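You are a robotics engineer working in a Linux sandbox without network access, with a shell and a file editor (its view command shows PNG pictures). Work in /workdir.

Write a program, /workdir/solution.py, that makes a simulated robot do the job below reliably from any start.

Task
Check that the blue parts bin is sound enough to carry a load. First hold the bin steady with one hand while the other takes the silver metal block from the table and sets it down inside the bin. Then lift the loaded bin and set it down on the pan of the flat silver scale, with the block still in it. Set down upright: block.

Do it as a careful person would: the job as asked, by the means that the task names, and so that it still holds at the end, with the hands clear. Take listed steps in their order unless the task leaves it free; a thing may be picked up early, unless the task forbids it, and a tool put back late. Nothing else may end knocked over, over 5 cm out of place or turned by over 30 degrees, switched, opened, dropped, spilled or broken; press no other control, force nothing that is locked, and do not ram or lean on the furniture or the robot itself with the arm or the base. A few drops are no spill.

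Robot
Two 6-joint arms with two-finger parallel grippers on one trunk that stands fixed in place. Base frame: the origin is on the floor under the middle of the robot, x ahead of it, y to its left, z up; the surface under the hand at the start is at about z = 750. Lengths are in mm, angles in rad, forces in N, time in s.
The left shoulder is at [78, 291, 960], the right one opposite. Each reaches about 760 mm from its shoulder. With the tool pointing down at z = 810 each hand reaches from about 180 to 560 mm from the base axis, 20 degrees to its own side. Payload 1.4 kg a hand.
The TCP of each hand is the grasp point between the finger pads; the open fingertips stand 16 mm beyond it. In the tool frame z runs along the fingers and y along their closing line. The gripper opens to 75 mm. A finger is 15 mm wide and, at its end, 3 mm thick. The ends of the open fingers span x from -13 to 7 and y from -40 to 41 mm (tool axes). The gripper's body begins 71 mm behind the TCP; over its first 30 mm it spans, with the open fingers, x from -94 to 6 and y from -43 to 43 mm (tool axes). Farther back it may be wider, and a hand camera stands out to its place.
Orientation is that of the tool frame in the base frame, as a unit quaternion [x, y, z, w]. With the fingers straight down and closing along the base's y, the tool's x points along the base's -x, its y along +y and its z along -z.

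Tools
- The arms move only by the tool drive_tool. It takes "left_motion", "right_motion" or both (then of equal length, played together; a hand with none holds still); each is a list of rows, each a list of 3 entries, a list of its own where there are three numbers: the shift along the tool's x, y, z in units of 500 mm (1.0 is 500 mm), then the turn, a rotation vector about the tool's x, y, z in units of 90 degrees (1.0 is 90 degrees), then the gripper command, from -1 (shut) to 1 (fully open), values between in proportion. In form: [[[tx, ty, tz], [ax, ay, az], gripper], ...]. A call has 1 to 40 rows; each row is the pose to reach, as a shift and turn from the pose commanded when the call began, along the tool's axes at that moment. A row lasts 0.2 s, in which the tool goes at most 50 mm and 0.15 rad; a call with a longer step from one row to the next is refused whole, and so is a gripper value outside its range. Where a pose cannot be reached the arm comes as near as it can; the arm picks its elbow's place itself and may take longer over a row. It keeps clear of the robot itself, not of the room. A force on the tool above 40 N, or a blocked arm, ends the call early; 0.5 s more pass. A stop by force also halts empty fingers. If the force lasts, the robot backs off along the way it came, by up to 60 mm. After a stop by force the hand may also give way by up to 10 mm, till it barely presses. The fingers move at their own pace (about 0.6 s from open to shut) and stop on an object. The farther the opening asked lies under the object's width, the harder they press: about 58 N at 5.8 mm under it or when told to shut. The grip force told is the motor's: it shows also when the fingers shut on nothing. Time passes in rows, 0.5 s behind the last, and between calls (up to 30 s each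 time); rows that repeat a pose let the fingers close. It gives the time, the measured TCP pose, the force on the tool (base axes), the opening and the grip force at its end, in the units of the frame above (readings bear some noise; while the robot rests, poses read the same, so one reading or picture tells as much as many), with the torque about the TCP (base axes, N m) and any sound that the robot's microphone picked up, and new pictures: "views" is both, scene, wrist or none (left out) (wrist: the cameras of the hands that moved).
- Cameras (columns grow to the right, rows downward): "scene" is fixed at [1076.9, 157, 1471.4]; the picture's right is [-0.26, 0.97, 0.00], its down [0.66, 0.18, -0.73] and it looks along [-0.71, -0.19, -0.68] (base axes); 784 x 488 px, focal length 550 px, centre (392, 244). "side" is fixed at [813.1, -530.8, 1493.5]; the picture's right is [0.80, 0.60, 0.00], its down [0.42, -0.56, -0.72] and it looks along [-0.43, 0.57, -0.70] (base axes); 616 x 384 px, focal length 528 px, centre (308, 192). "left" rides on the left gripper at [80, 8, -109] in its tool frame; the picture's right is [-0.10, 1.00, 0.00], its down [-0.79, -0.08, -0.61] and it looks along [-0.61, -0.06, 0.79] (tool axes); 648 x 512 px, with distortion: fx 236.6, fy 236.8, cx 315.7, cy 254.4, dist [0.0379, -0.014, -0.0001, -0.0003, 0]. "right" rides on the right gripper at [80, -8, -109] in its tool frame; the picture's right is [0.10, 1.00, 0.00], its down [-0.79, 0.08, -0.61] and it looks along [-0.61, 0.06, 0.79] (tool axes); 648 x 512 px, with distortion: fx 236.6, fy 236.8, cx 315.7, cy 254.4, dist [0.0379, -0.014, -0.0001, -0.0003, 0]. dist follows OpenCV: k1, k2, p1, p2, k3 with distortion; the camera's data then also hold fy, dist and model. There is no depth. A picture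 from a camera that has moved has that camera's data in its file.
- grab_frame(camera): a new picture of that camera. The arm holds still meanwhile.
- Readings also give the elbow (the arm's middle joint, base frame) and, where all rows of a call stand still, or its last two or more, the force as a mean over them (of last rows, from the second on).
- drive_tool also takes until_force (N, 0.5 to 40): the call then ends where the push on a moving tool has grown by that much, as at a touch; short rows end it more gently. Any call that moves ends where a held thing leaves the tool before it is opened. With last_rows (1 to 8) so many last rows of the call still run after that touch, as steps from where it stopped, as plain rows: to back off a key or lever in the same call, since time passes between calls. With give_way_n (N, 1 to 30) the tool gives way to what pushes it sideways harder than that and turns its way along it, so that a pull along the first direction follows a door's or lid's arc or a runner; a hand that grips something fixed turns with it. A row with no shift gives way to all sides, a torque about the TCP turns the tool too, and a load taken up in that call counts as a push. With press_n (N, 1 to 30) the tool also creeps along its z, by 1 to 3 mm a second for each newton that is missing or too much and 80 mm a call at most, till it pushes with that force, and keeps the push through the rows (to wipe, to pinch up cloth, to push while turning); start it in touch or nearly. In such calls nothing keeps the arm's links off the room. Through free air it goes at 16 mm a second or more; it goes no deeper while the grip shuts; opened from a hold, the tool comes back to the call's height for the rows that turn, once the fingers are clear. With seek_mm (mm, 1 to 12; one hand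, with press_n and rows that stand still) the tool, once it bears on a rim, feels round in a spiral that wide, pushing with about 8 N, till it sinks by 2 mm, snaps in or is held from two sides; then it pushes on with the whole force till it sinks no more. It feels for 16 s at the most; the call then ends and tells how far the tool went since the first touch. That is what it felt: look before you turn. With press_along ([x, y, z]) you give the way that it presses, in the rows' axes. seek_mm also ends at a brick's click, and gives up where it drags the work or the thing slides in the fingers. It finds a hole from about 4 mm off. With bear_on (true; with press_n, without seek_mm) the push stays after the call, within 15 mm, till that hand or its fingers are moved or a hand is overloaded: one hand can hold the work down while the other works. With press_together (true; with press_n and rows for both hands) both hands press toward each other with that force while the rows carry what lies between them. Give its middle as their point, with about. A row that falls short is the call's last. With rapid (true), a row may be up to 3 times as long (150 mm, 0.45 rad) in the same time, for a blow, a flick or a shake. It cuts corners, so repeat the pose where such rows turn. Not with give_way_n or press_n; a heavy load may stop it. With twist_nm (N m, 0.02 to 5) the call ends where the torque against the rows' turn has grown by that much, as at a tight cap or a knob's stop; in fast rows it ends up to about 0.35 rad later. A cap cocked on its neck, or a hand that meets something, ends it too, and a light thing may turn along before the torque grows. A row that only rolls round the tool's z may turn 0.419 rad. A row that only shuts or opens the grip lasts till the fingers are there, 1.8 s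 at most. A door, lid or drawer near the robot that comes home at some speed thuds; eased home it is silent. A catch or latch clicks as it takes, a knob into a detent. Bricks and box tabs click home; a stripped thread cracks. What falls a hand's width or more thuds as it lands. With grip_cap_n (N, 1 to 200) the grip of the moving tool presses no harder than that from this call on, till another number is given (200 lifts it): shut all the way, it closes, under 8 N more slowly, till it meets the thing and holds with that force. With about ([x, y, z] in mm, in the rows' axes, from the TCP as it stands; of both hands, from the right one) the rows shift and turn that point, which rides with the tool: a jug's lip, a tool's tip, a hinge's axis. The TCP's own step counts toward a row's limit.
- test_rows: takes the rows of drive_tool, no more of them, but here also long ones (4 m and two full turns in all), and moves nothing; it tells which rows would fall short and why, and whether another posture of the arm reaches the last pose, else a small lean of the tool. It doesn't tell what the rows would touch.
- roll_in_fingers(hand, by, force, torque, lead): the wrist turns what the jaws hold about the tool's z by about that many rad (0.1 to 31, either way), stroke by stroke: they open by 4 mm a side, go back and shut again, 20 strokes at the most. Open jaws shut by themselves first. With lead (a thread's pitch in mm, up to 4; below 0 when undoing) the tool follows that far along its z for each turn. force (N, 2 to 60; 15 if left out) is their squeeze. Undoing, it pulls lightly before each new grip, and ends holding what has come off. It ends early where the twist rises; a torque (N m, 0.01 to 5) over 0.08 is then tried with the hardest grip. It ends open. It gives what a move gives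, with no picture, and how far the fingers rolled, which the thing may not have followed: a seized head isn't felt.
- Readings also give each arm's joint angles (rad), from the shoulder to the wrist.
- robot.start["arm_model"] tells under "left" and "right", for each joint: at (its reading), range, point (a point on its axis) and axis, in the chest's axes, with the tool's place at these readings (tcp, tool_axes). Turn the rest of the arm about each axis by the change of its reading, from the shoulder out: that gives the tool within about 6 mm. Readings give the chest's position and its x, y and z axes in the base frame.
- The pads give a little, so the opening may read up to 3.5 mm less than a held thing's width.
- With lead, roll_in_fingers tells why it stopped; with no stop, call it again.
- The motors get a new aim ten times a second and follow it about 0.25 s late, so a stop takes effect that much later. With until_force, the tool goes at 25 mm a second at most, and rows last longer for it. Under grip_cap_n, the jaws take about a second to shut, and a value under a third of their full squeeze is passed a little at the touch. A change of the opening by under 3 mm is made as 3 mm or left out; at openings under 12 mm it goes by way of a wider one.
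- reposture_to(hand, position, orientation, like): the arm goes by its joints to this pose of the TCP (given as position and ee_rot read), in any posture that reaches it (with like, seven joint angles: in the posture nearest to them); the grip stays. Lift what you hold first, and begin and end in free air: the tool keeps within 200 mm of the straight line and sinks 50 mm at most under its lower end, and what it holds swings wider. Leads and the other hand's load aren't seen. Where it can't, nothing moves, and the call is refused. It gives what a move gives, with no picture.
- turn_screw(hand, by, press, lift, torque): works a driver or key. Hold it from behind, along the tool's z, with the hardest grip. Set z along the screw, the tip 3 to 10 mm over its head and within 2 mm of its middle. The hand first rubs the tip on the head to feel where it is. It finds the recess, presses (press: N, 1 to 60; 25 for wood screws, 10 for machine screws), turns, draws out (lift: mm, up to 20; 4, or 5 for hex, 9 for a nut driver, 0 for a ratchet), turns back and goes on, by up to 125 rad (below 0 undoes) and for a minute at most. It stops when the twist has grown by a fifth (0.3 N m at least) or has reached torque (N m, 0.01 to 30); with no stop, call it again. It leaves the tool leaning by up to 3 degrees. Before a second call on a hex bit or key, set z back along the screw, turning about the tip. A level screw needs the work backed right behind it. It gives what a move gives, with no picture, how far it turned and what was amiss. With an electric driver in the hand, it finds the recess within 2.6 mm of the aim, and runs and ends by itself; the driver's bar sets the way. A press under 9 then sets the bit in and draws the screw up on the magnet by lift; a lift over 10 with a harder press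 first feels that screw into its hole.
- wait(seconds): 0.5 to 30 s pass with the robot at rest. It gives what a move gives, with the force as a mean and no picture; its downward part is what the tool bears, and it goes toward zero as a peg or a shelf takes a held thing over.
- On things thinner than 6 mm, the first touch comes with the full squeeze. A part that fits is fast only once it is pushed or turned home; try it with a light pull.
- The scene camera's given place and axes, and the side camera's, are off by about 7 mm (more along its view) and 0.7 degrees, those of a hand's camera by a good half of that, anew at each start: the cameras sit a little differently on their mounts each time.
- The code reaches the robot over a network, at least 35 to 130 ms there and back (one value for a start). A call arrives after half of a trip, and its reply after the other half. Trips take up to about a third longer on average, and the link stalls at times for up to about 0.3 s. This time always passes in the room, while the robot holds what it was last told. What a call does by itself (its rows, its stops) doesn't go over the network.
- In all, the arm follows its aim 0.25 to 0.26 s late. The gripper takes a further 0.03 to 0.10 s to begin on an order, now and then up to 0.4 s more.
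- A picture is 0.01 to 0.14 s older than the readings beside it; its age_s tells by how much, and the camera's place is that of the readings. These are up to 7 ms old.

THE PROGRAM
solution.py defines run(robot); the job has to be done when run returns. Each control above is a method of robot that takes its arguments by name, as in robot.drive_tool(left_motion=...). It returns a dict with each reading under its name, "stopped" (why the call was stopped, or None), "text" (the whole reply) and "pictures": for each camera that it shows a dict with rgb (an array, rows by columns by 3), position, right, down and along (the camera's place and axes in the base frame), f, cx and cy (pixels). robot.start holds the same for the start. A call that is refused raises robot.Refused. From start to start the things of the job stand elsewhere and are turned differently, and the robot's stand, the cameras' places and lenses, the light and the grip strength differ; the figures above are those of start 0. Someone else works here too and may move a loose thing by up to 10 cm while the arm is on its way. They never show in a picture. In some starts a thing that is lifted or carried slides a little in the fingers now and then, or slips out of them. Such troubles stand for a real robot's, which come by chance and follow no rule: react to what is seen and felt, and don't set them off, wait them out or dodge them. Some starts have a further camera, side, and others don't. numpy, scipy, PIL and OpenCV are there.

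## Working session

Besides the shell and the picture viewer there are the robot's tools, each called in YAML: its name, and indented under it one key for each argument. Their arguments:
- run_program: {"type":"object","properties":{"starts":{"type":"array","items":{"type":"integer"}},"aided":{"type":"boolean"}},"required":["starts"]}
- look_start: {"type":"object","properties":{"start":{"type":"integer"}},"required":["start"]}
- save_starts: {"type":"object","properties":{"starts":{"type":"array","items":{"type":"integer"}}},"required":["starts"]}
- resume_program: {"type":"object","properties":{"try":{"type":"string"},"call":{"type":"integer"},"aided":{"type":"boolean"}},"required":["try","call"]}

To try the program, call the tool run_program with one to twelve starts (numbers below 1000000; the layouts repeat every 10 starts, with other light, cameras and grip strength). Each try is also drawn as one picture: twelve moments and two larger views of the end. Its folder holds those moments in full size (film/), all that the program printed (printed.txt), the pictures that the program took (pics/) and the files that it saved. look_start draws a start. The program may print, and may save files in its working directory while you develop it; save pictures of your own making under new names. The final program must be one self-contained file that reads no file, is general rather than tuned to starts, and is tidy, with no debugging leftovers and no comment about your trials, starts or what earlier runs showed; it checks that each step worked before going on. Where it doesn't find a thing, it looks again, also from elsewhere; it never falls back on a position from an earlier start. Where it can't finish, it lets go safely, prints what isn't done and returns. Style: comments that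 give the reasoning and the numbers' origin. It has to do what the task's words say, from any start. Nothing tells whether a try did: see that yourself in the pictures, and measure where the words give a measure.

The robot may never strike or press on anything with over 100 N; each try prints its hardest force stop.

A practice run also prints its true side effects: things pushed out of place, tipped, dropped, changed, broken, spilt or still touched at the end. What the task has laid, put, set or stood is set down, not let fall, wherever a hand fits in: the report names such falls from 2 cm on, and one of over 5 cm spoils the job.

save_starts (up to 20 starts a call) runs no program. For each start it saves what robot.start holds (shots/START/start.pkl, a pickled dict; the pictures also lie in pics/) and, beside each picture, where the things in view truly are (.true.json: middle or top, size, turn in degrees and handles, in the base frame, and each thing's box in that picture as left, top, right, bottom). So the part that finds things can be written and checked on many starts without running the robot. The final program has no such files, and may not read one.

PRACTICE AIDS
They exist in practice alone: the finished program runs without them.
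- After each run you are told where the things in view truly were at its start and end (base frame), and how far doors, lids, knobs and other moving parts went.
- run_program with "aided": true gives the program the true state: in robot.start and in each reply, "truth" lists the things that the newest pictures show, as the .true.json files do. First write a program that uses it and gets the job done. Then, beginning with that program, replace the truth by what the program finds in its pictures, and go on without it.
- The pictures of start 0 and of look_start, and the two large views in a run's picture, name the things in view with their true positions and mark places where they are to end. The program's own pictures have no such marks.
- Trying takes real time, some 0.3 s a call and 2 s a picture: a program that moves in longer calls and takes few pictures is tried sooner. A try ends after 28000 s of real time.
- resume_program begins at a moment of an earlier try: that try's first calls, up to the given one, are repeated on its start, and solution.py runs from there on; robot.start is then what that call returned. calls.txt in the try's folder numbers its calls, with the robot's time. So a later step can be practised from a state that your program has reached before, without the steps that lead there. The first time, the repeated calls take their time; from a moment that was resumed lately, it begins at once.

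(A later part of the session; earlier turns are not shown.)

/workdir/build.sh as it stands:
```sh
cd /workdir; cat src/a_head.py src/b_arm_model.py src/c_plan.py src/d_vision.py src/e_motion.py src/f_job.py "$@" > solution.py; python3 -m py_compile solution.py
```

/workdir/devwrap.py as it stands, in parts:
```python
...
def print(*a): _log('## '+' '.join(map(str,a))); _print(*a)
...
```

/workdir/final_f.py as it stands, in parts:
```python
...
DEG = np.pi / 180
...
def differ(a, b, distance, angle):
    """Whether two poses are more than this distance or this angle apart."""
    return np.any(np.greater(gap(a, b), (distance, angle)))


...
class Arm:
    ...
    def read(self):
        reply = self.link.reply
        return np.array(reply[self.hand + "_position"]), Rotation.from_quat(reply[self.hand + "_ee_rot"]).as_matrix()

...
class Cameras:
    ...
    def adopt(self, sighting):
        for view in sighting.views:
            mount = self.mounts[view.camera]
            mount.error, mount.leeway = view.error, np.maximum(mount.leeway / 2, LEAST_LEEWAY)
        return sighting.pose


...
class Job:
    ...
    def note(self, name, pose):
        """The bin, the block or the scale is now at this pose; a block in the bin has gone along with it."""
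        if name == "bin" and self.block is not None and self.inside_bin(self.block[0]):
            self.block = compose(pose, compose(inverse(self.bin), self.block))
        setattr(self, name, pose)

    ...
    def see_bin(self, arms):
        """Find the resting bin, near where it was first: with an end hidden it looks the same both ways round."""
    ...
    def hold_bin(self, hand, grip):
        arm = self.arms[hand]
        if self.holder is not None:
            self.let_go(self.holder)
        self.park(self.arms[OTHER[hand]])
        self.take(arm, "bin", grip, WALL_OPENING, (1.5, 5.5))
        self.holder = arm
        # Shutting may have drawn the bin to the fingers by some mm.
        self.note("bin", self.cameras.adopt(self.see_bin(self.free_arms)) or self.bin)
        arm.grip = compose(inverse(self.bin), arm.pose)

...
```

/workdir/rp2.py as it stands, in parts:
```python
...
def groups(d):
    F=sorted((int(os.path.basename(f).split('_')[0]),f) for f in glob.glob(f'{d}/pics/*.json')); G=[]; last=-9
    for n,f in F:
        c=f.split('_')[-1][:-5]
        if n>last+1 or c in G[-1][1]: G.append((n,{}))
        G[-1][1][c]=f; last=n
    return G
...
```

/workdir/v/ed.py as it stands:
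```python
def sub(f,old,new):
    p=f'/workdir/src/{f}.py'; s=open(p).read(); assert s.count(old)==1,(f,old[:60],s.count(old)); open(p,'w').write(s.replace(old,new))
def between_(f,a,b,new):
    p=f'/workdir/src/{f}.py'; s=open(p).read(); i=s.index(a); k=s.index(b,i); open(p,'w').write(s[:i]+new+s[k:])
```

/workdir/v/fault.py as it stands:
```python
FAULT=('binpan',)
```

```bash
cd /workdir && for s in 165 60 61 62 68; do echo == $s; sed -n '/FAULT/,$p' runs/059_start$s/log.txt | grep -E "see_bin|see_footing|take|##|STOP|SND" | cut -c1-140 | head -9; done; echo "FAULT=('binmid',)" > v/fault.py && sh build.sh devwrap.py v/fault.py && echo built
```

```text
== 165
## Trouble: it slipped (injected).
115 121s see_bin 1.56 (680 140 831 y-45 t0) [681 138 830 y-45 t0] sc si le[-2,5,-5,-4,3,0]
115 121s see_footing 1.56 (681 140 831 y-45 t0) [681 138 830 y-45 t0] sc si le[-2,5,-6,-5,3,0]
119 129s see_bin 1.26 (680 140 831 y-45 t0) [681 138 830 y-45 t0] sc si le[1,8,-9,0,5,1]
123 132s see_bin 0.61 (673 147 831 y-45 t0) [681 138 830 y-45 t0] sc
126 139s take bin left open 2.7 grip [-70.4 -19.  109.7] 58
129 139s see_bin 0.81 (675 142 831 y-47 t0) [676 140 830 y-47 t0] sc ri[-4,1,0,-1,-4,2]
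160 168s see_bin 1.94 (683 139 830 y-41 t0) [682 137 830 y-41 t0] sc si le[-7,3,-8,-4,3,0] ri[-4,0,0,-2,-5,2]
160 168s see_footing 1.94 (683 139 831 y-41 t0) [682 137 830 y-41 t0] sc si le[-7,3,-7,-4,3,0] ri[-4,0,0,-2,-5,2]
== 60
## Trouble: it slipped (injected).
98 110s see_bin 1.49 (684 142 830 y-44 t0) [678 138 830 y-44 t0] si le[1,6,-5,2,-3,2] ri[-2,-6,0,-2,-2,1]
98 110s see_footing 1.49 (684 142 830 y-44 t0) [678 138 830 y-44 t0] si le[1,6,-5,2,-3,2] ri[-2,-6,0,-2,-2,1]
102 117s see_bin 1.25 (684 142 830 y-44 t0) [678 138 830 y-44 t0] sc si le[-1,-3,3,0,-3,1]
106 121s see_bin 0.73 (684 143 830 y-45 t0) [678 138 830 y-44 t0] sc si
109 127s take bin left open 2.9 grip [-71.7 -18.  104.1] 58
112 127s see_bin 0.63 (644 163 813 y-45 t0) [680 137 830 y-45 t0] sc ri[-5,-4,0,-1,0,5]
151 162s see_bin 1.11 (701 98 831 y-58 t0) [704 91 830 y-61 t0] sc le[-10,3,0,1,-1,3]
151 162s see_footing 1.11 (701 98 822 y-61 t6) [704 91 830 y-61 t0] sc le[0,-1,5,5,-1,2]
== 61
## Trouble: it slipped (injected).
99 113s see_bin 1.76 (689 225 831 y21 t0) [692 224 830 y21 t0] sc si le[-1,-3,2,-1,-2,-1] ri[-3,-3,1,2,-3,0]
99 113s see_footing 1.76 (689 225 831 y21 t0) [692 224 830 y21 t0] sc si le[-1,-3,2,-1,-2,-1] ri[-3,-3,1,2,-3,0]
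103 118s see_bin 1.59 (690 225 831 y21 t0) [692 224 830 y21 t0] sc si le[-4,-3,-2,-1,-2,0]
107 122s see_bin 1.32 (690 225 831 y21 t0) [692 224 830 y21 t0] sc si le[-3,-5,1,-1,-2,-1]
109 127s take bin left open 2.7 grip [-70.3  19.1 111. ] 58
112 127s see_bin 1.24 (695 227 831 y20 t0) [697 224 831 y21 t0] sc si ri[-4,-4,1,2,-3,0]
140 154s see_bin 1.84 (688 223 830 y22 t0) [690 220 830 y22 t0] sc si le[-1,-3,2,-1,-2,-1] ri[-4,-4,1,2,-3,0]
140 154s see_footing 1.84 (688 223 831 y22 t0) [690 220 830 y22 t0] sc si le[-2,-3,1,-1,-2,-1] ri[-4,-4,1,2,-3,0]
== 62
## Trouble: it slipped (injected).
126 124s see_bin 1.73 (724 133 831 y25 t0) [719 131 830 y25 t0] sc si le[-3,2,-1,1,1,0] ri[-4,-3,-1,0,-1,1]
126 124s see_footing 1.73 (725 133 831 y25 t0) [719 131 830 y25 t0] sc si le[-3,2,-1,1,1,0] ri[-4,-3,-1,0,-1,1]
130 129s see_bin 1.57 (725 132 831 y25 t0) [719 131 830 y25 t0] sc si le[1,4,1,1,2,1]
134 132s see_bin 1.14 (725 132 831 y25 t0) [719 131 830 y25 t0] sc si
136 138s take bin left open 2.8 grip [-71.8  21.  109.5] 64
139 138s see_bin 1.38 (731 133 831 y25 t0) [725 133 831 y24 t0] sc si ri[-4,-3,-1,0,-1,1]
166 163s see_bin 1.95 (730 125 831 y25 t0) [723 124 830 y25 t0] sc si le[1,4,1,1,1,0] ri[-5,-3,-1,0,-1,1]
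166 163s see_footing 1.95 (730 125 831 y25 t0) [723 124 830 y25 t0] sc si le[0,4,1,1,1,0] ri[-5,-3,-1,0,-1,1]
== 68
## Trouble: it slipped (injected).
109 118s see_bin 1.26 (734 116 831 y-153 t0) [734 117 830 y-153 t0] sc le[-9,8,1,-2,0,1] ri[1,1,-2,-1,1,1]
109 118s see_footing 1.26 (735 117 831 y-153 t0) [734 117 830 y-153 t0] sc le[-9,8,1,-2,0,1] ri[0,1,-1,-1,1,1]
113 123s see_bin 1.44 (729 115 831 y-153 t0) [734 117 830 y-153 t0] sc si le[-11,8,0,-2,1,2]
117 126s see_bin 1.28 (729 115 831 y-153 t0) [734 117 830 y-153 t0] sc si le[-14,6,-3,-1,2,1]
119 132s take bin left open 2.9 grip [ 72.5 -20.9 105.6] 64
122 132s see_bin 1.18 (738 118 831 y-153 t0) [739 117 831 y-153 t0] sc si ri[1,1,-1,-1,1,1]
  STOP(rep) stopped (left hand): the held thing left the tool; the commanded pose is now the measured one
## Trouble: it slipped out of the left hand.
built
```

run_program:
  starts: [63,64,66,67,69]
  aided: true

```text
start 63: the program ran to its end; ended at 203 s after 176 calls; force stops 0; side effects: none; picture: runs/060_start63/film.png
truly, at the start (base frame, mm): blue parts bin middle [413.0, -61.0, 812.0], turned -160.0 degrees; short test block middle [228.0, -272.0, 787.0], turned 118.0 degrees; cover bin top [413.0, -61.0, 754.0], turned -160.0 degrees; parts scale pan top [677.0, 72.0, 768.0], turned -135.0 degrees; speed dial middle [488.0, -421.0, 804.0], turned to 70.0 degrees (shut 0.0, open 70.0); usb stick middle [316.0, -411.0, 754.0], turned -65.0 degrees; probe button middle [517.0, -390.0, 798.0], slid to -0.0 (shut 0.0, open 3.0); down button middle [538.0, -364.0, 798.0], slid to -0.0 (shut 0.0, open 3.0); power switch middle [573.0, -335.0, 798.0], turned to 20.0 degrees (shut 0.0, open 20.0); parts scale tare button middle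 [565.0, 107.0, 769.0], slid to -0.0 (shut 0.0, open 2.0); cycle button middle [539.0, -408.0, 798.0], slid to -0.0 (shut 0.0, open 3.0); up button middle [560.0, -382.0, 798.0], slid to -0.0 (shut 0.0, open 3.0); emergency stop middle [534.0, -458.0, 815.0], slid to 0.0 (shut 0.0, open 7.0); jog box middle [558.0, -401.0, 773.0], turned -129.0 degrees; parts scale middle [665.0, 85.0, 759.0], turned -135.0 degrees
truly, at the end (base frame, mm): blue parts bin middle [694.0, 71.0, 830.0], turned -160.0 degrees; short test block middle [697.0, 6.0, 809.0], turned -25.0 degrees; cover bin top [694.0, 71.0, 772.0], turned -160.0 degrees; parts scale pan top [677.0, 72.0, 768.0], turned -135.0 degrees; usb stick middle [316.0, -411.0, 754.0], turned -65.0 degrees; speed dial middle [488.0, -421.0, 804.0], turned to 70.0 degrees (shut 0.0, open 70.0); probe button middle [517.0, -390.0, 798.0], slid to -0.0 (shut 0.0, open 3.0); down button middle [538.0, -364.0, 798.0], slid to -0.0 (shut 0.0, open 3.0); cycle button middle [539.0, -408.0, 798.0], slid to -0.0 (shut 0.0, open 3.0); emergency stop middle [534.0, -458.0, 815.0], slid to 0.0 (shut 0.0, open 7.0); up button middle [560.0, -382.0, 798.0], slid to -0.0 (shut 0.0, open 3.0); power switch middle [573.0, -335.0, 798.0], turned to 20.0 degrees (shut 0.0, open 20.0); jog box middle [558.0, -401.0, 773.0], turned -129.0 degrees; parts scale tare button middle [564.0, 106.0, 769.0], slid to -0.0 (shut 0.0, open 2.0)
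truly, parts that move: speed dial turns from 0 (shut) to 70 (open) degrees: 70 at the start, 70 to 70 on the way, 70 at the end; probe button slides from 0 (shut) to 3 (open) mm: -0 at the start, -0 to -0 on the way, -0 at the end; down button slides from 0 (shut) to 3 (open) mm: -0 at the start, -0 to -0 on the way, -0 at the end; power switch turns from 0 (shut) to 20 (open) degrees: 20 at the start, 20 to 20 on the way, 20 at the end; parts scale tare button slides from 0 (shut) to 2 (open) mm: -0 at the start, -0 to -0 on the way, -0 at the end; cycle button slides from 0 (shut) to 3 (open) mm: -0 at the start, -0 to -0 on the way, -0 at the end; up button slides from 0 (shut) to 3 (open) mm: -0 at the start, -0 to -0 on the way, -0 at the end; emergency stop slides from 0 (shut) to 7 (open) mm: 0 at the start, 0 to 0 on the way, 0 at the end
Trouble: it slipped (injected).
Done: the bin stands on the scale's pan with the block upright in it.

start 64: the program ran to its end; ended at 149 s after 135 calls; force stops 0; side effects: none; picture: runs/060_start64/film.png
truly, at the start (base frame, mm): blue parts bin middle [491.0, -56.0, 812.0], turned 77.0 degrees; short test block middle [359.0, -187.0, 787.0], turned -56.0 degrees; cover bin top [491.0, -56.0, 754.0], turned 77.0 degrees; parts scale pan top [677.0, 143.0, 768.0], turned -135.0 degrees; usb stick middle [316.0, -340.0, 754.0], turned -65.0 degrees; parts scale tare button middle [565.0, 178.0, 769.0], slid to -0.0 (shut 0.0, open 2.0); speed dial middle [488.0, -350.0, 804.0], turned to 70.0 degrees (shut 0.0, open 70.0); probe button middle [517.0, -319.0, 798.0], slid to -0.0 (shut 0.0, open 3.0); down button middle [538.0, -293.0, 798.0], slid to -0.0 (shut 0.0, open 3.0); power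 switch middle [573.0, -264.0, 798.0], turned to 20.0 degrees (shut 0.0, open 20.0); cycle button middle [539.0, -337.0, 798.0], slid to -0.0 (shut 0.0, open 3.0); up button middle [560.0, -311.0, 798.0], slid to -0.0 (shut 0.0, open 3.0); jog box middle [558.0, -330.0, 773.0], turned -129.0 degrees; emergency stop middle [534.0, -387.0, 815.0], slid to 0.0 (shut 0.0, open 7.0); parts scale middle [665.0, 156.0, 759.0], turned -135.0 degrees
truly, at the end (base frame, mm): blue parts bin middle [675.0, 128.0, 830.0], turned 134.0 degrees; short test block middle [702.0, 151.0, 809.0], turned 28.0 degrees; cover bin top [675.0, 128.0, 772.0], turned 134.0 degrees; parts scale pan top [677.0, 143.0, 768.0], turned -135.0 degrees; usb stick middle [316.0, -340.0, 754.0], turned -65.0 degrees; speed dial middle [488.0, -350.0, 804.0], turned to 70.0 degrees (shut 0.0, open 70.0); probe button middle [517.0, -319.0, 798.0], slid to -0.0 (shut 0.0, open 3.0); emergency stop middle [534.0, -387.0, 815.0], slid to 0.0 (shut 0.0, open 7.0); cycle button middle [539.0, -337.0, 798.0], slid to -0.0 (shut 0.0, open 3.0); down button middle [538.0, -293.0, 798.0], slid to -0.0 (shut 0.0, open 3.0); up button middle [560.0, -311.0, 798.0], slid to -0.0 (shut 0.0, open 3.0); jog box middle [558.0, -330.0, 773.0], turned -129.0 degrees; power switch middle [573.0, -264.0, 798.0], turned to 20.0 degrees (shut 0.0, open 20.0); parts scale tare button middle [565.0, 178.0, 769.0], slid to -0.0 (shut 0.0, open 2.0); parts scale middle [665.0, 156.0, 759.0], turned -135.0 degrees
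truly, parts that move: parts scale tare button slides from 0 (shut) to 2 (open) mm: -0 at the start, -0 to -0 on the way, -0 at the end; speed dial turns from 0 (shut) to 70 (open) degrees: 70 at the start, 70 to 70 on the way, 70 at the end; probe button slides from 0 (shut) to 3 (open) mm: -0 at the start, -0 to -0 on the way, -0 at the end; down button slides from 0 (shut) to 3 (open) mm: -0 at the start, -0 to -0 on the way, -0 at the end; power switch turns from 0 (shut) to 20 (open) degrees: 20 at the start, 20 to 20 on the way, 20 at the end; cycle button slides from 0 (shut) to 3 (open) mm: -0 at the start, -0 to -0 on the way, -0 at the end; up button slides from 0 (shut) to 3 (open) mm: -0 at the start, -0 to -0 on the way, -0 at the end; emergency stop slides from 0 (shut) to 7 (open) mm: 0 at the start, 0 to 0 on the way, 0 at the end
Trouble: it slipped (injected).
Done: the bin stands on the scale's pan with the block upright in it.

start 66: the program ran to its end; ended at 221 s after 201 calls; force stops 0; side effects: none; picture: runs/060_start66/film.png
truly, at the start (base frame, mm): blue parts bin middle [467.0, 5.0, 812.0], turned 36.0 degrees; short test block middle [269.0, -102.0, 787.0], turned -166.0 degrees; cover bin top [467.0, 5.0, 754.0], turned 36.0 degrees; parts scale pan top [677.0, 143.0, 768.0], turned -135.0 degrees; usb stick middle [316.0, -340.0, 754.0], turned -65.0 degrees; parts scale tare button middle [565.0, 178.0, 769.0], slid to -0.0 (shut 0.0, open 2.0); down button middle [538.0, -293.0, 798.0], slid to -0.0 (shut 0.0, open 3.0); probe button middle [517.0, -319.0, 798.0], slid to -0.0 (shut 0.0, open 3.0); speed dial middle [488.0, -350.0, 804.0], turned to 70.0 degrees (shut 0.0, open 70.0); power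 switch middle [573.0, -264.0, 798.0], turned to 20.0 degrees (shut 0.0, open 20.0); up button middle [560.0, -311.0, 798.0], slid to -0.0 (shut 0.0, open 3.0); cycle button middle [539.0, -337.0, 798.0], slid to -0.0 (shut 0.0, open 3.0); jog box middle [558.0, -330.0, 773.0], turned -129.0 degrees; emergency stop middle [534.0, -387.0, 815.0], slid to 0.0 (shut 0.0, open 7.0); parts scale middle [665.0, 156.0, 759.0], turned -135.0 degrees
truly, at the end (base frame, mm): blue parts bin middle [689.0, 136.0, 830.0], turned 133.0 degrees; short test block middle [722.0, 141.0, 809.0], turned -139.0 degrees; cover bin top [689.0, 136.0, 772.0], turned 133.0 degrees; parts scale pan top [677.0, 143.0, 768.0], turned -135.0 degrees; speed dial middle [488.0, -350.0, 804.0], turned to 70.0 degrees (shut 0.0, open 70.0); usb stick middle [316.0, -340.0, 754.0], turned -65.0 degrees; probe button middle [517.0, -319.0, 798.0], slid to -0.0 (shut 0.0, open 3.0); emergency stop middle [534.0, -387.0, 815.0], slid to 0.0 (shut 0.0, open 7.0); down button middle [538.0, -293.0, 798.0], slid to -0.0 (shut 0.0, open 3.0); cycle button middle [539.0, -337.0, 798.0], slid to -0.0 (shut 0.0, open 3.0); up button middle [560.0, -311.0, 798.0], slid to -0.0 (shut 0.0, open 3.0); jog box middle [558.0, -330.0, 773.0], turned -129.0 degrees; power switch middle [573.0, -264.0, 798.0], turned to 20.0 degrees (shut 0.0, open 20.0); parts scale tare button middle [565.0, 178.0, 769.0], slid to -0.0 (shut 0.0, open 2.0); parts scale middle [665.0, 156.0, 759.0], turned -135.0 degrees
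truly, parts that move: parts scale tare button slides from 0 (shut) to 2 (open) mm: -0 at the start, -0 to -0 on the way, -0 at the end; down button slides from 0 (shut) to 3 (open) mm: -0 at the start, -0 to -0 on the way, -0 at the end; probe button slides from 0 (shut) to 3 (open) mm: -0 at the start, -0 to -0 on the way, -0 at the end; speed dial turns from 0 (shut) to 70 (open) degrees: 70 at the start, 70 to 70 on the way, 70 at the end; power switch turns from 0 (shut) to 20 (open) degrees: 20 at the start, 20 to 20 on the way, 20 at the end; up button slides from 0 (shut) to 3 (open) mm: -0 at the start, -0 to -0 on the way, -0 at the end; cycle button slides from 0 (shut) to 3 (open) mm: -0 at the start, -0 to -0 on the way, -0 at the end; emergency stop slides from 0 (shut) to 7 (open) mm: 0 at the start, 0 to 0 on the way, 0 at the end
Trouble: it slipped out of the right hand.
Trouble: it slipped (injected).
Done: the bin stands on the scale's pan with the block upright in it.

start 67: the program ran to its end; ended at 197 s after 194 calls; force stops 0; side effects: none; picture: runs/060_start67/film.png
truly, at the start (base frame, mm): blue parts bin middle [440.0, -71.0, 812.0], turned -97.0 degrees; short test block middle [486.0, -202.0, 787.0], turned 49.0 degrees; cover bin top [440.0, -71.0, 754.0], turned -97.0 degrees; parts scale pan top [578.0, 180.0, 768.0], turned -90.0 degrees; parts scale tare button middle [474.0, 125.0, 769.0], slid to -0.0 (shut 0.0, open 2.0); parts scale middle [560.0, 180.0, 759.0], turned -90.0 degrees; usb stick middle [664.0, -417.0, 754.0], turned -20.0 degrees
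truly, at the end (base frame, mm): blue parts bin middle [578.0, 179.0, 830.0], turned -147.0 degrees; short test block middle [595.0, 121.0, 809.0], turned 34.0 degrees; cover bin top [578.0, 179.0, 772.0], turned -147.0 degrees; parts scale pan top [578.0, 180.0, 768.0], turned -90.0 degrees; parts scale tare button middle [474.0, 125.0, 769.0], slid to -0.0 (shut 0.0, open 2.0); parts scale middle [560.0, 180.0, 759.0], turned -90.0 degrees; usb stick middle [664.0, -417.0, 754.0], turned -20.0 degrees
truly, parts that move: parts scale tare button slides from 0 (shut) to 2 (open) mm: -0 at the start, -0 to -0 on the way, -0 at the end; power switch turns from 0 (shut) to 20 (open) degrees: 20 at the start, 20 to 20 on the way, 20 at the end; down button slides from 0 (shut) to 3 (open) mm: -0 at the start, -0 to -0 on the way, -0 at the end; probe button slides from 0 (shut) to 3 (open) mm: -0 at the start, -0 to -0 on the way, -0 at the end; up button slides from 0 (shut) to 3 (open) mm: -0 at the start, -0 to -0 on the way, -0 at the end; speed dial turns from 0 (shut) to 70 (open) degrees: 70 at the start, 70 to 70 on the way, 70 at the end; cycle button slides from 0 (shut) to 3 (open) mm: -0 at the start, -0 to -0 on the way, -0 at the end; emergency stop slides from 0 (shut) to 7 (open) mm: 0 at the start, 0 to 0 on the way, 0 at the end
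Trouble: it slipped out of the right hand.
Trouble: it slipped (injected).
Done: the bin stands on the scale's pan with the block upright in it.

start 69: the program ran to its end; ended at 157 s after 143 calls; force stops 0; side effects: none; picture: runs/060_start69/film.png
truly, at the start (base frame, mm): blue parts bin middle [474.0, 4.0, 812.0], turned -132.0 degrees; short test block middle [313.0, -159.0, 787.0], turned -174.0 degrees; cover bin top [474.0, 4.0, 754.0], turned -132.0 degrees; parts scale pan top [677.0, 143.0, 768.0], turned -135.0 degrees; usb stick middle [316.0, -340.0, 754.0], turned -65.0 degrees; speed dial middle [488.0, -350.0, 804.0], turned to 70.0 degrees (shut 0.0, open 70.0); probe button middle [517.0, -319.0, 798.0], slid to -0.0 (shut 0.0, open 3.0); down button middle [538.0, -293.0, 798.0], slid to -0.0 (shut 0.0, open 3.0); parts scale tare button middle [565.0, 178.0, 769.0], slid to -0.0 (shut 0.0, open 2.0); power switch middle [573.0, -264.0, 798.0], turned to 20.0 degrees (shut 0.0, open 20.0); cycle button middle [539.0, -337.0, 798.0], slid to -0.0 (shut 0.0, open 3.0); up button middle [560.0, -311.0, 798.0], slid to -0.0 (shut 0.0, open 3.0); jog box middle [558.0, -330.0, 773.0], turned -129.0 degrees; emergency stop middle [534.0, -387.0, 815.0], slid to 0.0 (shut 0.0, open 7.0); parts scale middle [665.0, 156.0, 759.0], turned -135.0 degrees
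truly, at the end (base frame, mm): blue parts bin middle [690.0, 146.0, 830.0], turned -160.0 degrees; short test block middle [668.0, 68.0, 809.0], turned 124.0 degrees; cover bin top [690.0, 146.0, 772.0], turned -160.0 degrees; parts scale pan top [677.0, 143.0, 768.0], turned -135.0 degrees; usb stick middle [316.0, -340.0, 754.0], turned -65.0 degrees; speed dial middle [488.0, -350.0, 804.0], turned to 70.0 degrees (shut 0.0, open 70.0); probe button middle [517.0, -319.0, 798.0], slid to -0.0 (shut 0.0, open 3.0); emergency stop middle [534.0, -387.0, 815.0], slid to 0.0 (shut 0.0, open 7.0); down button middle [538.0, -293.0, 798.0], slid to -0.0 (shut 0.0, open 3.0); cycle button middle [539.0, -337.0, 798.0], slid to -0.0 (shut 0.0, open 3.0); up button middle [560.0, -311.0, 798.0], slid to -0.0 (shut 0.0, open 3.0); power switch middle [573.0, -264.0, 798.0], turned to 20.0 degrees (shut 0.0, open 20.0); jog box middle [558.0, -330.0, 773.0], turned -129.0 degrees; parts scale tare button middle [565.0, 178.0, 769.0], slid to -0.0 (shut 0.0, open 2.0); parts scale middle [665.0, 156.0, 759.0], turned -135.0 degrees
truly, parts that move: speed dial turns from 0 (shut) to 70 (open) degrees: 70 at the start, 70 to 70 on the way, 70 at the end; probe button slides from 0 (shut) to 3 (open) mm: -0 at the start, -0 to -0 on the way, -0 at the end; down button slides from 0 (shut) to 3 (open) mm: -0 at the start, -0 to -0 on the way, -0 at the end; parts scale tare button slides from 0 (shut) to 2 (open) mm: -0 at the start, -0 to -0 on the way, -0 at the end; power switch turns from 0 (shut) to 20 (open) degrees: 20 at the start, 20 to 20 on the way, 20 at the end; cycle button slides from 0 (shut) to 3 (open) mm: -0 at the start, -0 to -0 on the way, -0 at the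 end; up button slides from 0 (shut) to 3 (open) mm: -0 at the start, -0 to -0 on the way, -0 at the end; emergency stop slides from 0 (shut) to 7 (open) mm: 0 at the start, 0 to 0 on the way, 0 at the end
Trouble: it slipped (injected).
Done: the bin stands on the scale's pan with the block upright in it.
```

```bash
cd /workdir && sed -n '/FAULT/,$p' runs/059_start60/log.txt | cut -c1-150 | grep -v see_scale | head -40; for s in 63 64 66 67 69; do echo == $s; sed -n '/FAULT/,$p' runs/060_start$s/log.txt | grep -E "see_bin|see_footing|take|##|STOP|SND|watch_bin" | cut -c1-130 | head -8; done
```

```text
FAULT
## Trouble: it slipped (injected).
98 110s see_bin 1.49 (684 142 830 y-44 t0) [678 138 830 y-44 t0] si le[1,6,-5,2,-3,2] ri[-2,-6,0,-2,-2,1]
98 110s see_footing 1.49 (684 142 830 y-44 t0) [678 138 830 y-44 t0] si le[1,6,-5,2,-3,2] ri[-2,-6,0,-2,-2,1]
98 110s see_block 1.16 (695 135 810 y18 t0) [689 131 809 y109 t0] sc si
98 110s make_out_block 1.16 (695 135 810 y18 t0) [689 131 809 y109 t0] sc si
102 117s see_bin 1.25 (684 142 830 y-44 t0) [678 138 830 y-44 t0] sc si le[-1,-3,3,0,-3,1]
106 121s see_bin 0.73 (684 143 830 y-45 t0) [678 138 830 y-44 t0] sc si
108 125s approach left [620.  180.  872.1] z [ 6.   6.  -5.3] F [-1.5, 0.8, 0.5]
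109 127s take bin left open 2.9 grip [-71.7 -18.  104.1] 58
112 127s see_bin 0.63 (644 163 813 y-45 t0) [680 137 830 y-45 t0] sc ri[-5,-4,0,-1,0,5]
121 137s watch_bin 0.49 (650 168 866 y-44 t3) [679 138 877 y-45 t1] blk [690 131 856 y108 t1]
130 143s watch_bin 0.44 (682 127 868 y-58 t0) [701 90 882 y-59 t2] blk [711 82 861 y94 t2]
136 146s watch_bin 0.50 (689 127 865 y-58 t3) [705 87 866 y-60 t2] blk [715 78 845 y93 t2]
141 148s watch_bin 0.54 (687 128 843 y-58 t1) [703 91 845 y-60 t1] blk [712 81 824 y93 t1]
143 153s set_down (689 129 768 y-58 t0) held (687 131 765 y-59 t1) F [1.0, -0.2, 2.0]
151 162s see_bin 1.11 (701 98 831 y-58 t0) [704 91 830 y-61 t0] sc le[-10,3,0,1,-1,3]
151 162s see_footing 1.11 (701 98 822 y-61 t6) [704 91 830 y-61 t0] sc le[0,-1,5,5,-1,2]
155 168s see_bin 1.45 (705 100 822 y-61 t6) [704 91 830 y-61 t0] sc si le[2,-7,5,4,0,1]
159 171s see_bin 1.01 (705 99 822 y-61 t6) [704 91 830 y-61 t0] sc si
160 175s approach left [646.7 142.6 875.7] z [ 7.2  4.6 -5.2] F [-0.6, -0.4, 1.8]
161 177s take bin left open 2.6 grip [-72.1 -29.8 109.1] 59
164 177s see_bin 0.68 (703 100 822 y-61 t6) [703 93 831 y-61 t0] sc
173 185s watch_bin 0.78 (704 108 862 y-61 t4) [700 103 868 y-61 t4] blk [710 92 848 y91 t4]
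184 193s watch_bin 0.66 (696 129 868 y-54 t1) [692 124 873 y-54 t0] blk [701 115 852 y99 t0]
190 196s watch_bin 0.67 (692 134 850 y-54 t0) [689 129 855 y-53 t0] blk [699 121 834 y99 t0]
192 202s set_down (693 133 768 y-54 t0) held (686 135 759 y-54 t1) F [-7.3, 2.9, 0.5]
200 212s see_bin 1.28 (690 133 830 y-54 t0) [685 130 830 y-54 t0] sc si le[-2,2,2,3,-2,2]
200 212s see_footing 1.28 (691 133 830 y-54 t0) [685 130 830 y-54 t0] sc si le[-2,2,2,3,-2,2]
200 212s see_block 1.13 (701 125 809 y6 t0) [695 121 809 y98 t0] sc si
200 212s make_out_block 1.13 (701 125 809 y6 t0) [695 121 809 y98 t0] sc si
## Done: the bin stands on the scale's pan with the block upright in it.
== 63
## Trouble: it slipped (injected).
107 144s see_bin 1.60 (599 -41 813 y-159 t0) [604 -41 825 y-160 t7] sc si le[-12,15,-5,-3,4,1] ri[3,4,1,-3,3,2]
107 144s see_footing 1.60 (602 -43 826 y-160 t6) [604 -41 825 y-160 t7] sc si le[-8,11,4,-1,1,-1] ri[-7,-4,1,0,2,1]
111 149s see_bin 1.78 (602 -43 826 y-160 t6) [604 -41 825 y-160 t7] sc si le[-5,16,2,-1,1,0]
115 153s see_bin 1.26 (602 -43 826 y-160 t6) [604 -41 825 y-160 t7] sc si le[-5,17,-2,0,1,0]
117 159s take bin left open 2.7 grip [ 70.2 -20.  108.6] 58
120 159s see_bin 1.20 (602 -43 826 y-160 t6) [605 -41 825 y-160 t7] sc si ri[-8,-7,1,-1,1,0]
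129 168s watch_bin 0.81 (602 -39 854 y-160 t1) [603 -38 853 y-160 t2] blk [605 -104 830 y-25 t2]
== 64
## Trouble: it slipped (injected).
76 93s see_bin 1.08 (575 41 813 y107 t0) [575 26 824 y104 t5] sc le[-5,13,-7,-3,3,2]
76 93s see_footing 1.08 (570 34 823 y104 t5) [575 26 824 y104 t5] sc le[-6,9,2,0,-1,-1]
80 99s see_bin 1.53 (571 34 823 y104 t5) [575 26 824 y104 t5] sc si le[-9,7,0,2,1,-1]
84 102s see_bin 1.01 (571 34 823 y104 t5) [575 26 824 y104 t5] sc si
87 109s take bin left open 2.8 grip [ 73.2  17.8 104.4] 52
90 109s see_bin 0.87 (570 36 823 y103 t5) [574 28 824 y103 t5] sc si
99 118s watch_bin 0.88 (575 41 860 y103 t1) [579 31 861 y103 t1] blk [614 37 840 y-3 t1]
== 66
## Trouble: it slipped (injected).
118 150s see_bin 1.54 (537 62 813 y85 t0) [547 59 824 y83 t6] sc si le[-6,11,-6,-3,1,1] ri[1,3,3,-2,1,2]
118 150s see_footing 1.54 (542 59 824 y83 t5) [547 59 824 y83 t6] sc si le[-5,5,5,1,-2,-1] ri[-6,-5,2,-1,0,1]
122 155s see_bin 1.70 (542 59 824 y83 t5) [547 59 824 y83 t6] sc si le[-10,0,2,1,-2,-1]
126 159s see_bin 1.15 (542 59 824 y83 t5) [547 59 824 y83 t6] sc si
128 165s take bin left open 2.7 grip [ 71.2  16.5 107.5] 58
131 165s see_bin 1.36 (543 56 824 y82 t5) [547 56 825 y82 t6] sc si ri[-6,-5,3,-1,-1,1]
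140 174s watch_bin 0.76 (547 64 856 y83 t2) [551 64 857 y83 t2] blk [575 42 835 y171 t2]
== 67
## Trouble: it slipped (injected).
126 144s see_bin 1.91 (584 37 813 y-130 t0) [593 33 825 y-131 t6] sc si le[-3,5,1,0,0,-1] ri[0,7,-4,-1,3,1]
126 144s see_footing 1.91 (591 33 826 y-130 t5) [593 33 825 y-131 t6] sc si le[0,-1,0,2,-3,-2] ri[-1,2,-4,1,4,-1]
130 149s see_bin 1.68 (590 33 826 y-130 t5) [593 33 825 y-131 t6] sc si le[0,0,8,1,-3,-1]
134 152s see_bin 1.40 (590 33 826 y-130 t5) [593 33 825 y-131 t6] sc si le[0,-1,7,1,-3,-2]
137 159s take bin left open 2.8 grip [ 72.  -16.2 101.1] 45
140 159s see_bin 1.31 (590 32 826 y-130 t5) [592 33 825 y-130 t5] sc si ri[-1,2,-5,1,4,-1]
148 166s watch_bin 0.87 (584 36 854 y-130 t2) [587 35 853 y-131 t2] blk [619 -15 831 y50 t2]
== 69
## Trouble: it slipped (injected).
83 102s see_bin 1.50 (645 50 813 y-151 t0) [650 42 830 y-150 t11] sc si le[1,2,1,-3,0,4] ri[9,9,-1,-2,4,0]
83 102s see_footing 1.50 (653 44 830 y-150 t11) [650 42 830 y-150 t11] sc si le[0,11,11,-1,-4,2] ri[-9,-7,0,1,2,-1]
87 108s see_bin 1.81 (653 43 830 y-150 t11) [650 42 830 y-150 t11] sc si le[1,9,14,-3,-3,2]
91 112s see_bin 0.91 (653 42 830 y-150 t11) [650 42 830 y-150 t11] sc si
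93 118s take bin left open 2.8 grip [ 70.1 -16.5 109.4] 58
96 118s see_bin 1.26 (650 38 830 y-151 t11) [646 37 829 y-151 t10] sc si ri[-11,-8,1,1,2,-1]
106 128s watch_bin 0.81 (657 49 853 y-151 t2) [653 48 852 y-151 t3] blk [643 -33 831 y134 t3]
```

```bash
cd /workdir && python - <<'E'
# every look right after a grip on the bin: how far off was it, and how far from the look before?
import glob,re,numpy as np
rows=[]
for f in sorted(glob.glob('runs/*/log.txt')):
    L=open(f).read().split('\n'); last=None; flag=False
    for l in L:
        m=re.match(r'(\d+) \d+s see_bin ([\d.]+) \((\S+) (\S+) (\S+) y(\S+) t(\d+)\) \[(\S+) (\S+) (\S+) y(\S+) t(\d+)\]',l)
        if 'take bin' in l: flag=True
        elif m:
            v=np.array(m.groups()[1:],float)
            if flag and last is not None:
                rows.append((f[5:-8],m[1],v[0],np.linalg.norm(v[1:4]-last[1:4]),abs((v[4]-last[4]+180)%360-180),np.linalg.norm(v[6:9]-last[6:9]),np.linalg.norm(v[1:4]-v[6:9])))
            last=v; flag=False
A=np.array([r[2:] for r in rows]); print(len(A)); print('score, seen shift, seen turn, true shift, error'); print(np.percentile(A,[0,50,95,99,100],axis=0).round(1))
for r in rows:
    if r[3]>14 or r[4]>4 or r[6]>16: print(r[:2],np.round(r[2:],1))
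E
```

```text
141
score, seen shift, seen turn, true shift, error
[[ 0.6  0.   0.   0.   0. ]
 [ 1.4  3.7  1.   3.3  5.7]
 [ 1.9  9.2  2.   7.2 13.6]
 [ 2.  23.8  3.6  8.5 19.9]
 [ 2.  47.8  5.  12.9 47.5]]
('006_start2', '16') [ 1.   1.   1.   1.7 19.3]
('010_start13', '25') [ 0.8 23.3  0.   1.4 13. ]
('010_start13', '298') [ 0.8 24.1  1.   0.  10.9]
('010_start15', '11') [0.8 8.1 5.  1.4 5. ]
('017_start32', '91') [ 1.3  5.8  1.   3.2 20.3]
('020_start49', '90') [ 1.1  3.3  0.   2.2 16.3]
('020_start49', '184') [ 1.   2.   1.   1.4 17.1]
('059_start60', '112') [ 0.6 47.8  0.   2.2 47.5]
```

```bash
cd /workdir/v && cat > e28.py <<'E'
from ed import *
sub('f_job','''        # Shutting may have drawn the bin to the fingers by some mm.
        self.note("bin", self.cameras.adopt(self.see_bin(self.free_arms)) or self.bin)
''','''        # Shutting may have drawn the bin to the fingers, but not by more than they were open.
        found = self.see_bin(self.free_arms)
        if found.score and not differ(found.pose, self.bin, 30, 12 * DEG):
            self.note("bin", self.cameras.adopt(found))
''')
E
python e28.py && cd .. && sh build.sh && cp solution.py final_g.py && cp -r src src_v13 && diff final_f.py final_g.py; awk 'length>120' solution.py | wc -l; grep -c -E "truth|pickle|open\(|FAULT" solution.py
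```

```text
617,621c617,624
<     """A tool pose this much higher, with a free way down to next_rise, whose camera has target clear of the fingers."""
<     behind = tool[1][:, 0] * [1, 1, 0] / np.linalg.norm(tool[1][:2, 0])
<     options = []
<     for back, upright in itertools.product(rise * np.array([-0.3, 0, 0.3, 0.6, 0.9]), (-0.5, -0.25, 0, 0.25, 0.5)):
<         pose = tool[0] + rise * UP + back * behind, tool[1] @ turn([0, upright, 0])
---
>     """A tool pose this much higher, with a free way down to next_rise, whose camera has target clear of the fingers.
> 
>     A stretched arm can't rise and draw back at once; it may come nearer to its shoulder, by as much as next_rise.
>     """
>     behind, inwards = (np.r_[way[:2], 0] / np.linalg.norm(way[:2]) for way in (tool[1][:, 0], SWIVEL[hand] - tool[0]))
>     backs, options = rise * np.array([-0.3, 0, 0.3, 0.6, 0.9]), []
>     for back, upright, nearer in itertools.product(backs, (-0.5, -0.25, 0, 0.25, 0.5), {0, next_rise}):
>         pose = tool[0] + rise * UP + back * behind + nearer * inwards, tool[1] @ turn([0, upright, 0])
625c628
<         options.append((cost + (220 * upright / rise) ** 2 + (back / rise) ** 2 / 4, pose))
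---
>         options.append((cost + (220 * upright / rise) ** 2 + (back / rise) ** 2 / 4 + 2 * (nearer / rise) ** 2, pose))
1450c1453,1456
<         free = follow(BIN_SHAPE, found.views, guesses, spread(12, 5 * DEG))
---
>         # A wall seen edge-on can feign a lean. But the block shifts the weight by 40 mm at most,
>         # so a bin whose middle is farther than that within the plate stands flat on it.
>         flat = ground_distance(self.scale, found.pose[0], SCALE) < -45
>         free = follow(BIN_SHAPE, found.views, guesses[:1] if flat else guesses, LEVEL if flat else spread(12, 5 * DEG))
1757,1758c1763,1766
<         # Shutting may have drawn the bin to the fingers by some mm.
<         self.note("bin", self.cameras.adopt(self.see_bin(self.free_arms)) or self.bin)
---
>         # Shutting may have drawn the bin to the fingers, but not by more than they were open.
>         found = self.see_bin(self.free_arms)
>         if found.score and not differ(found.pose, self.bin, 30, 12 * DEG):
>             self.note("bin", self.cameras.adopt(found))
0
0
```

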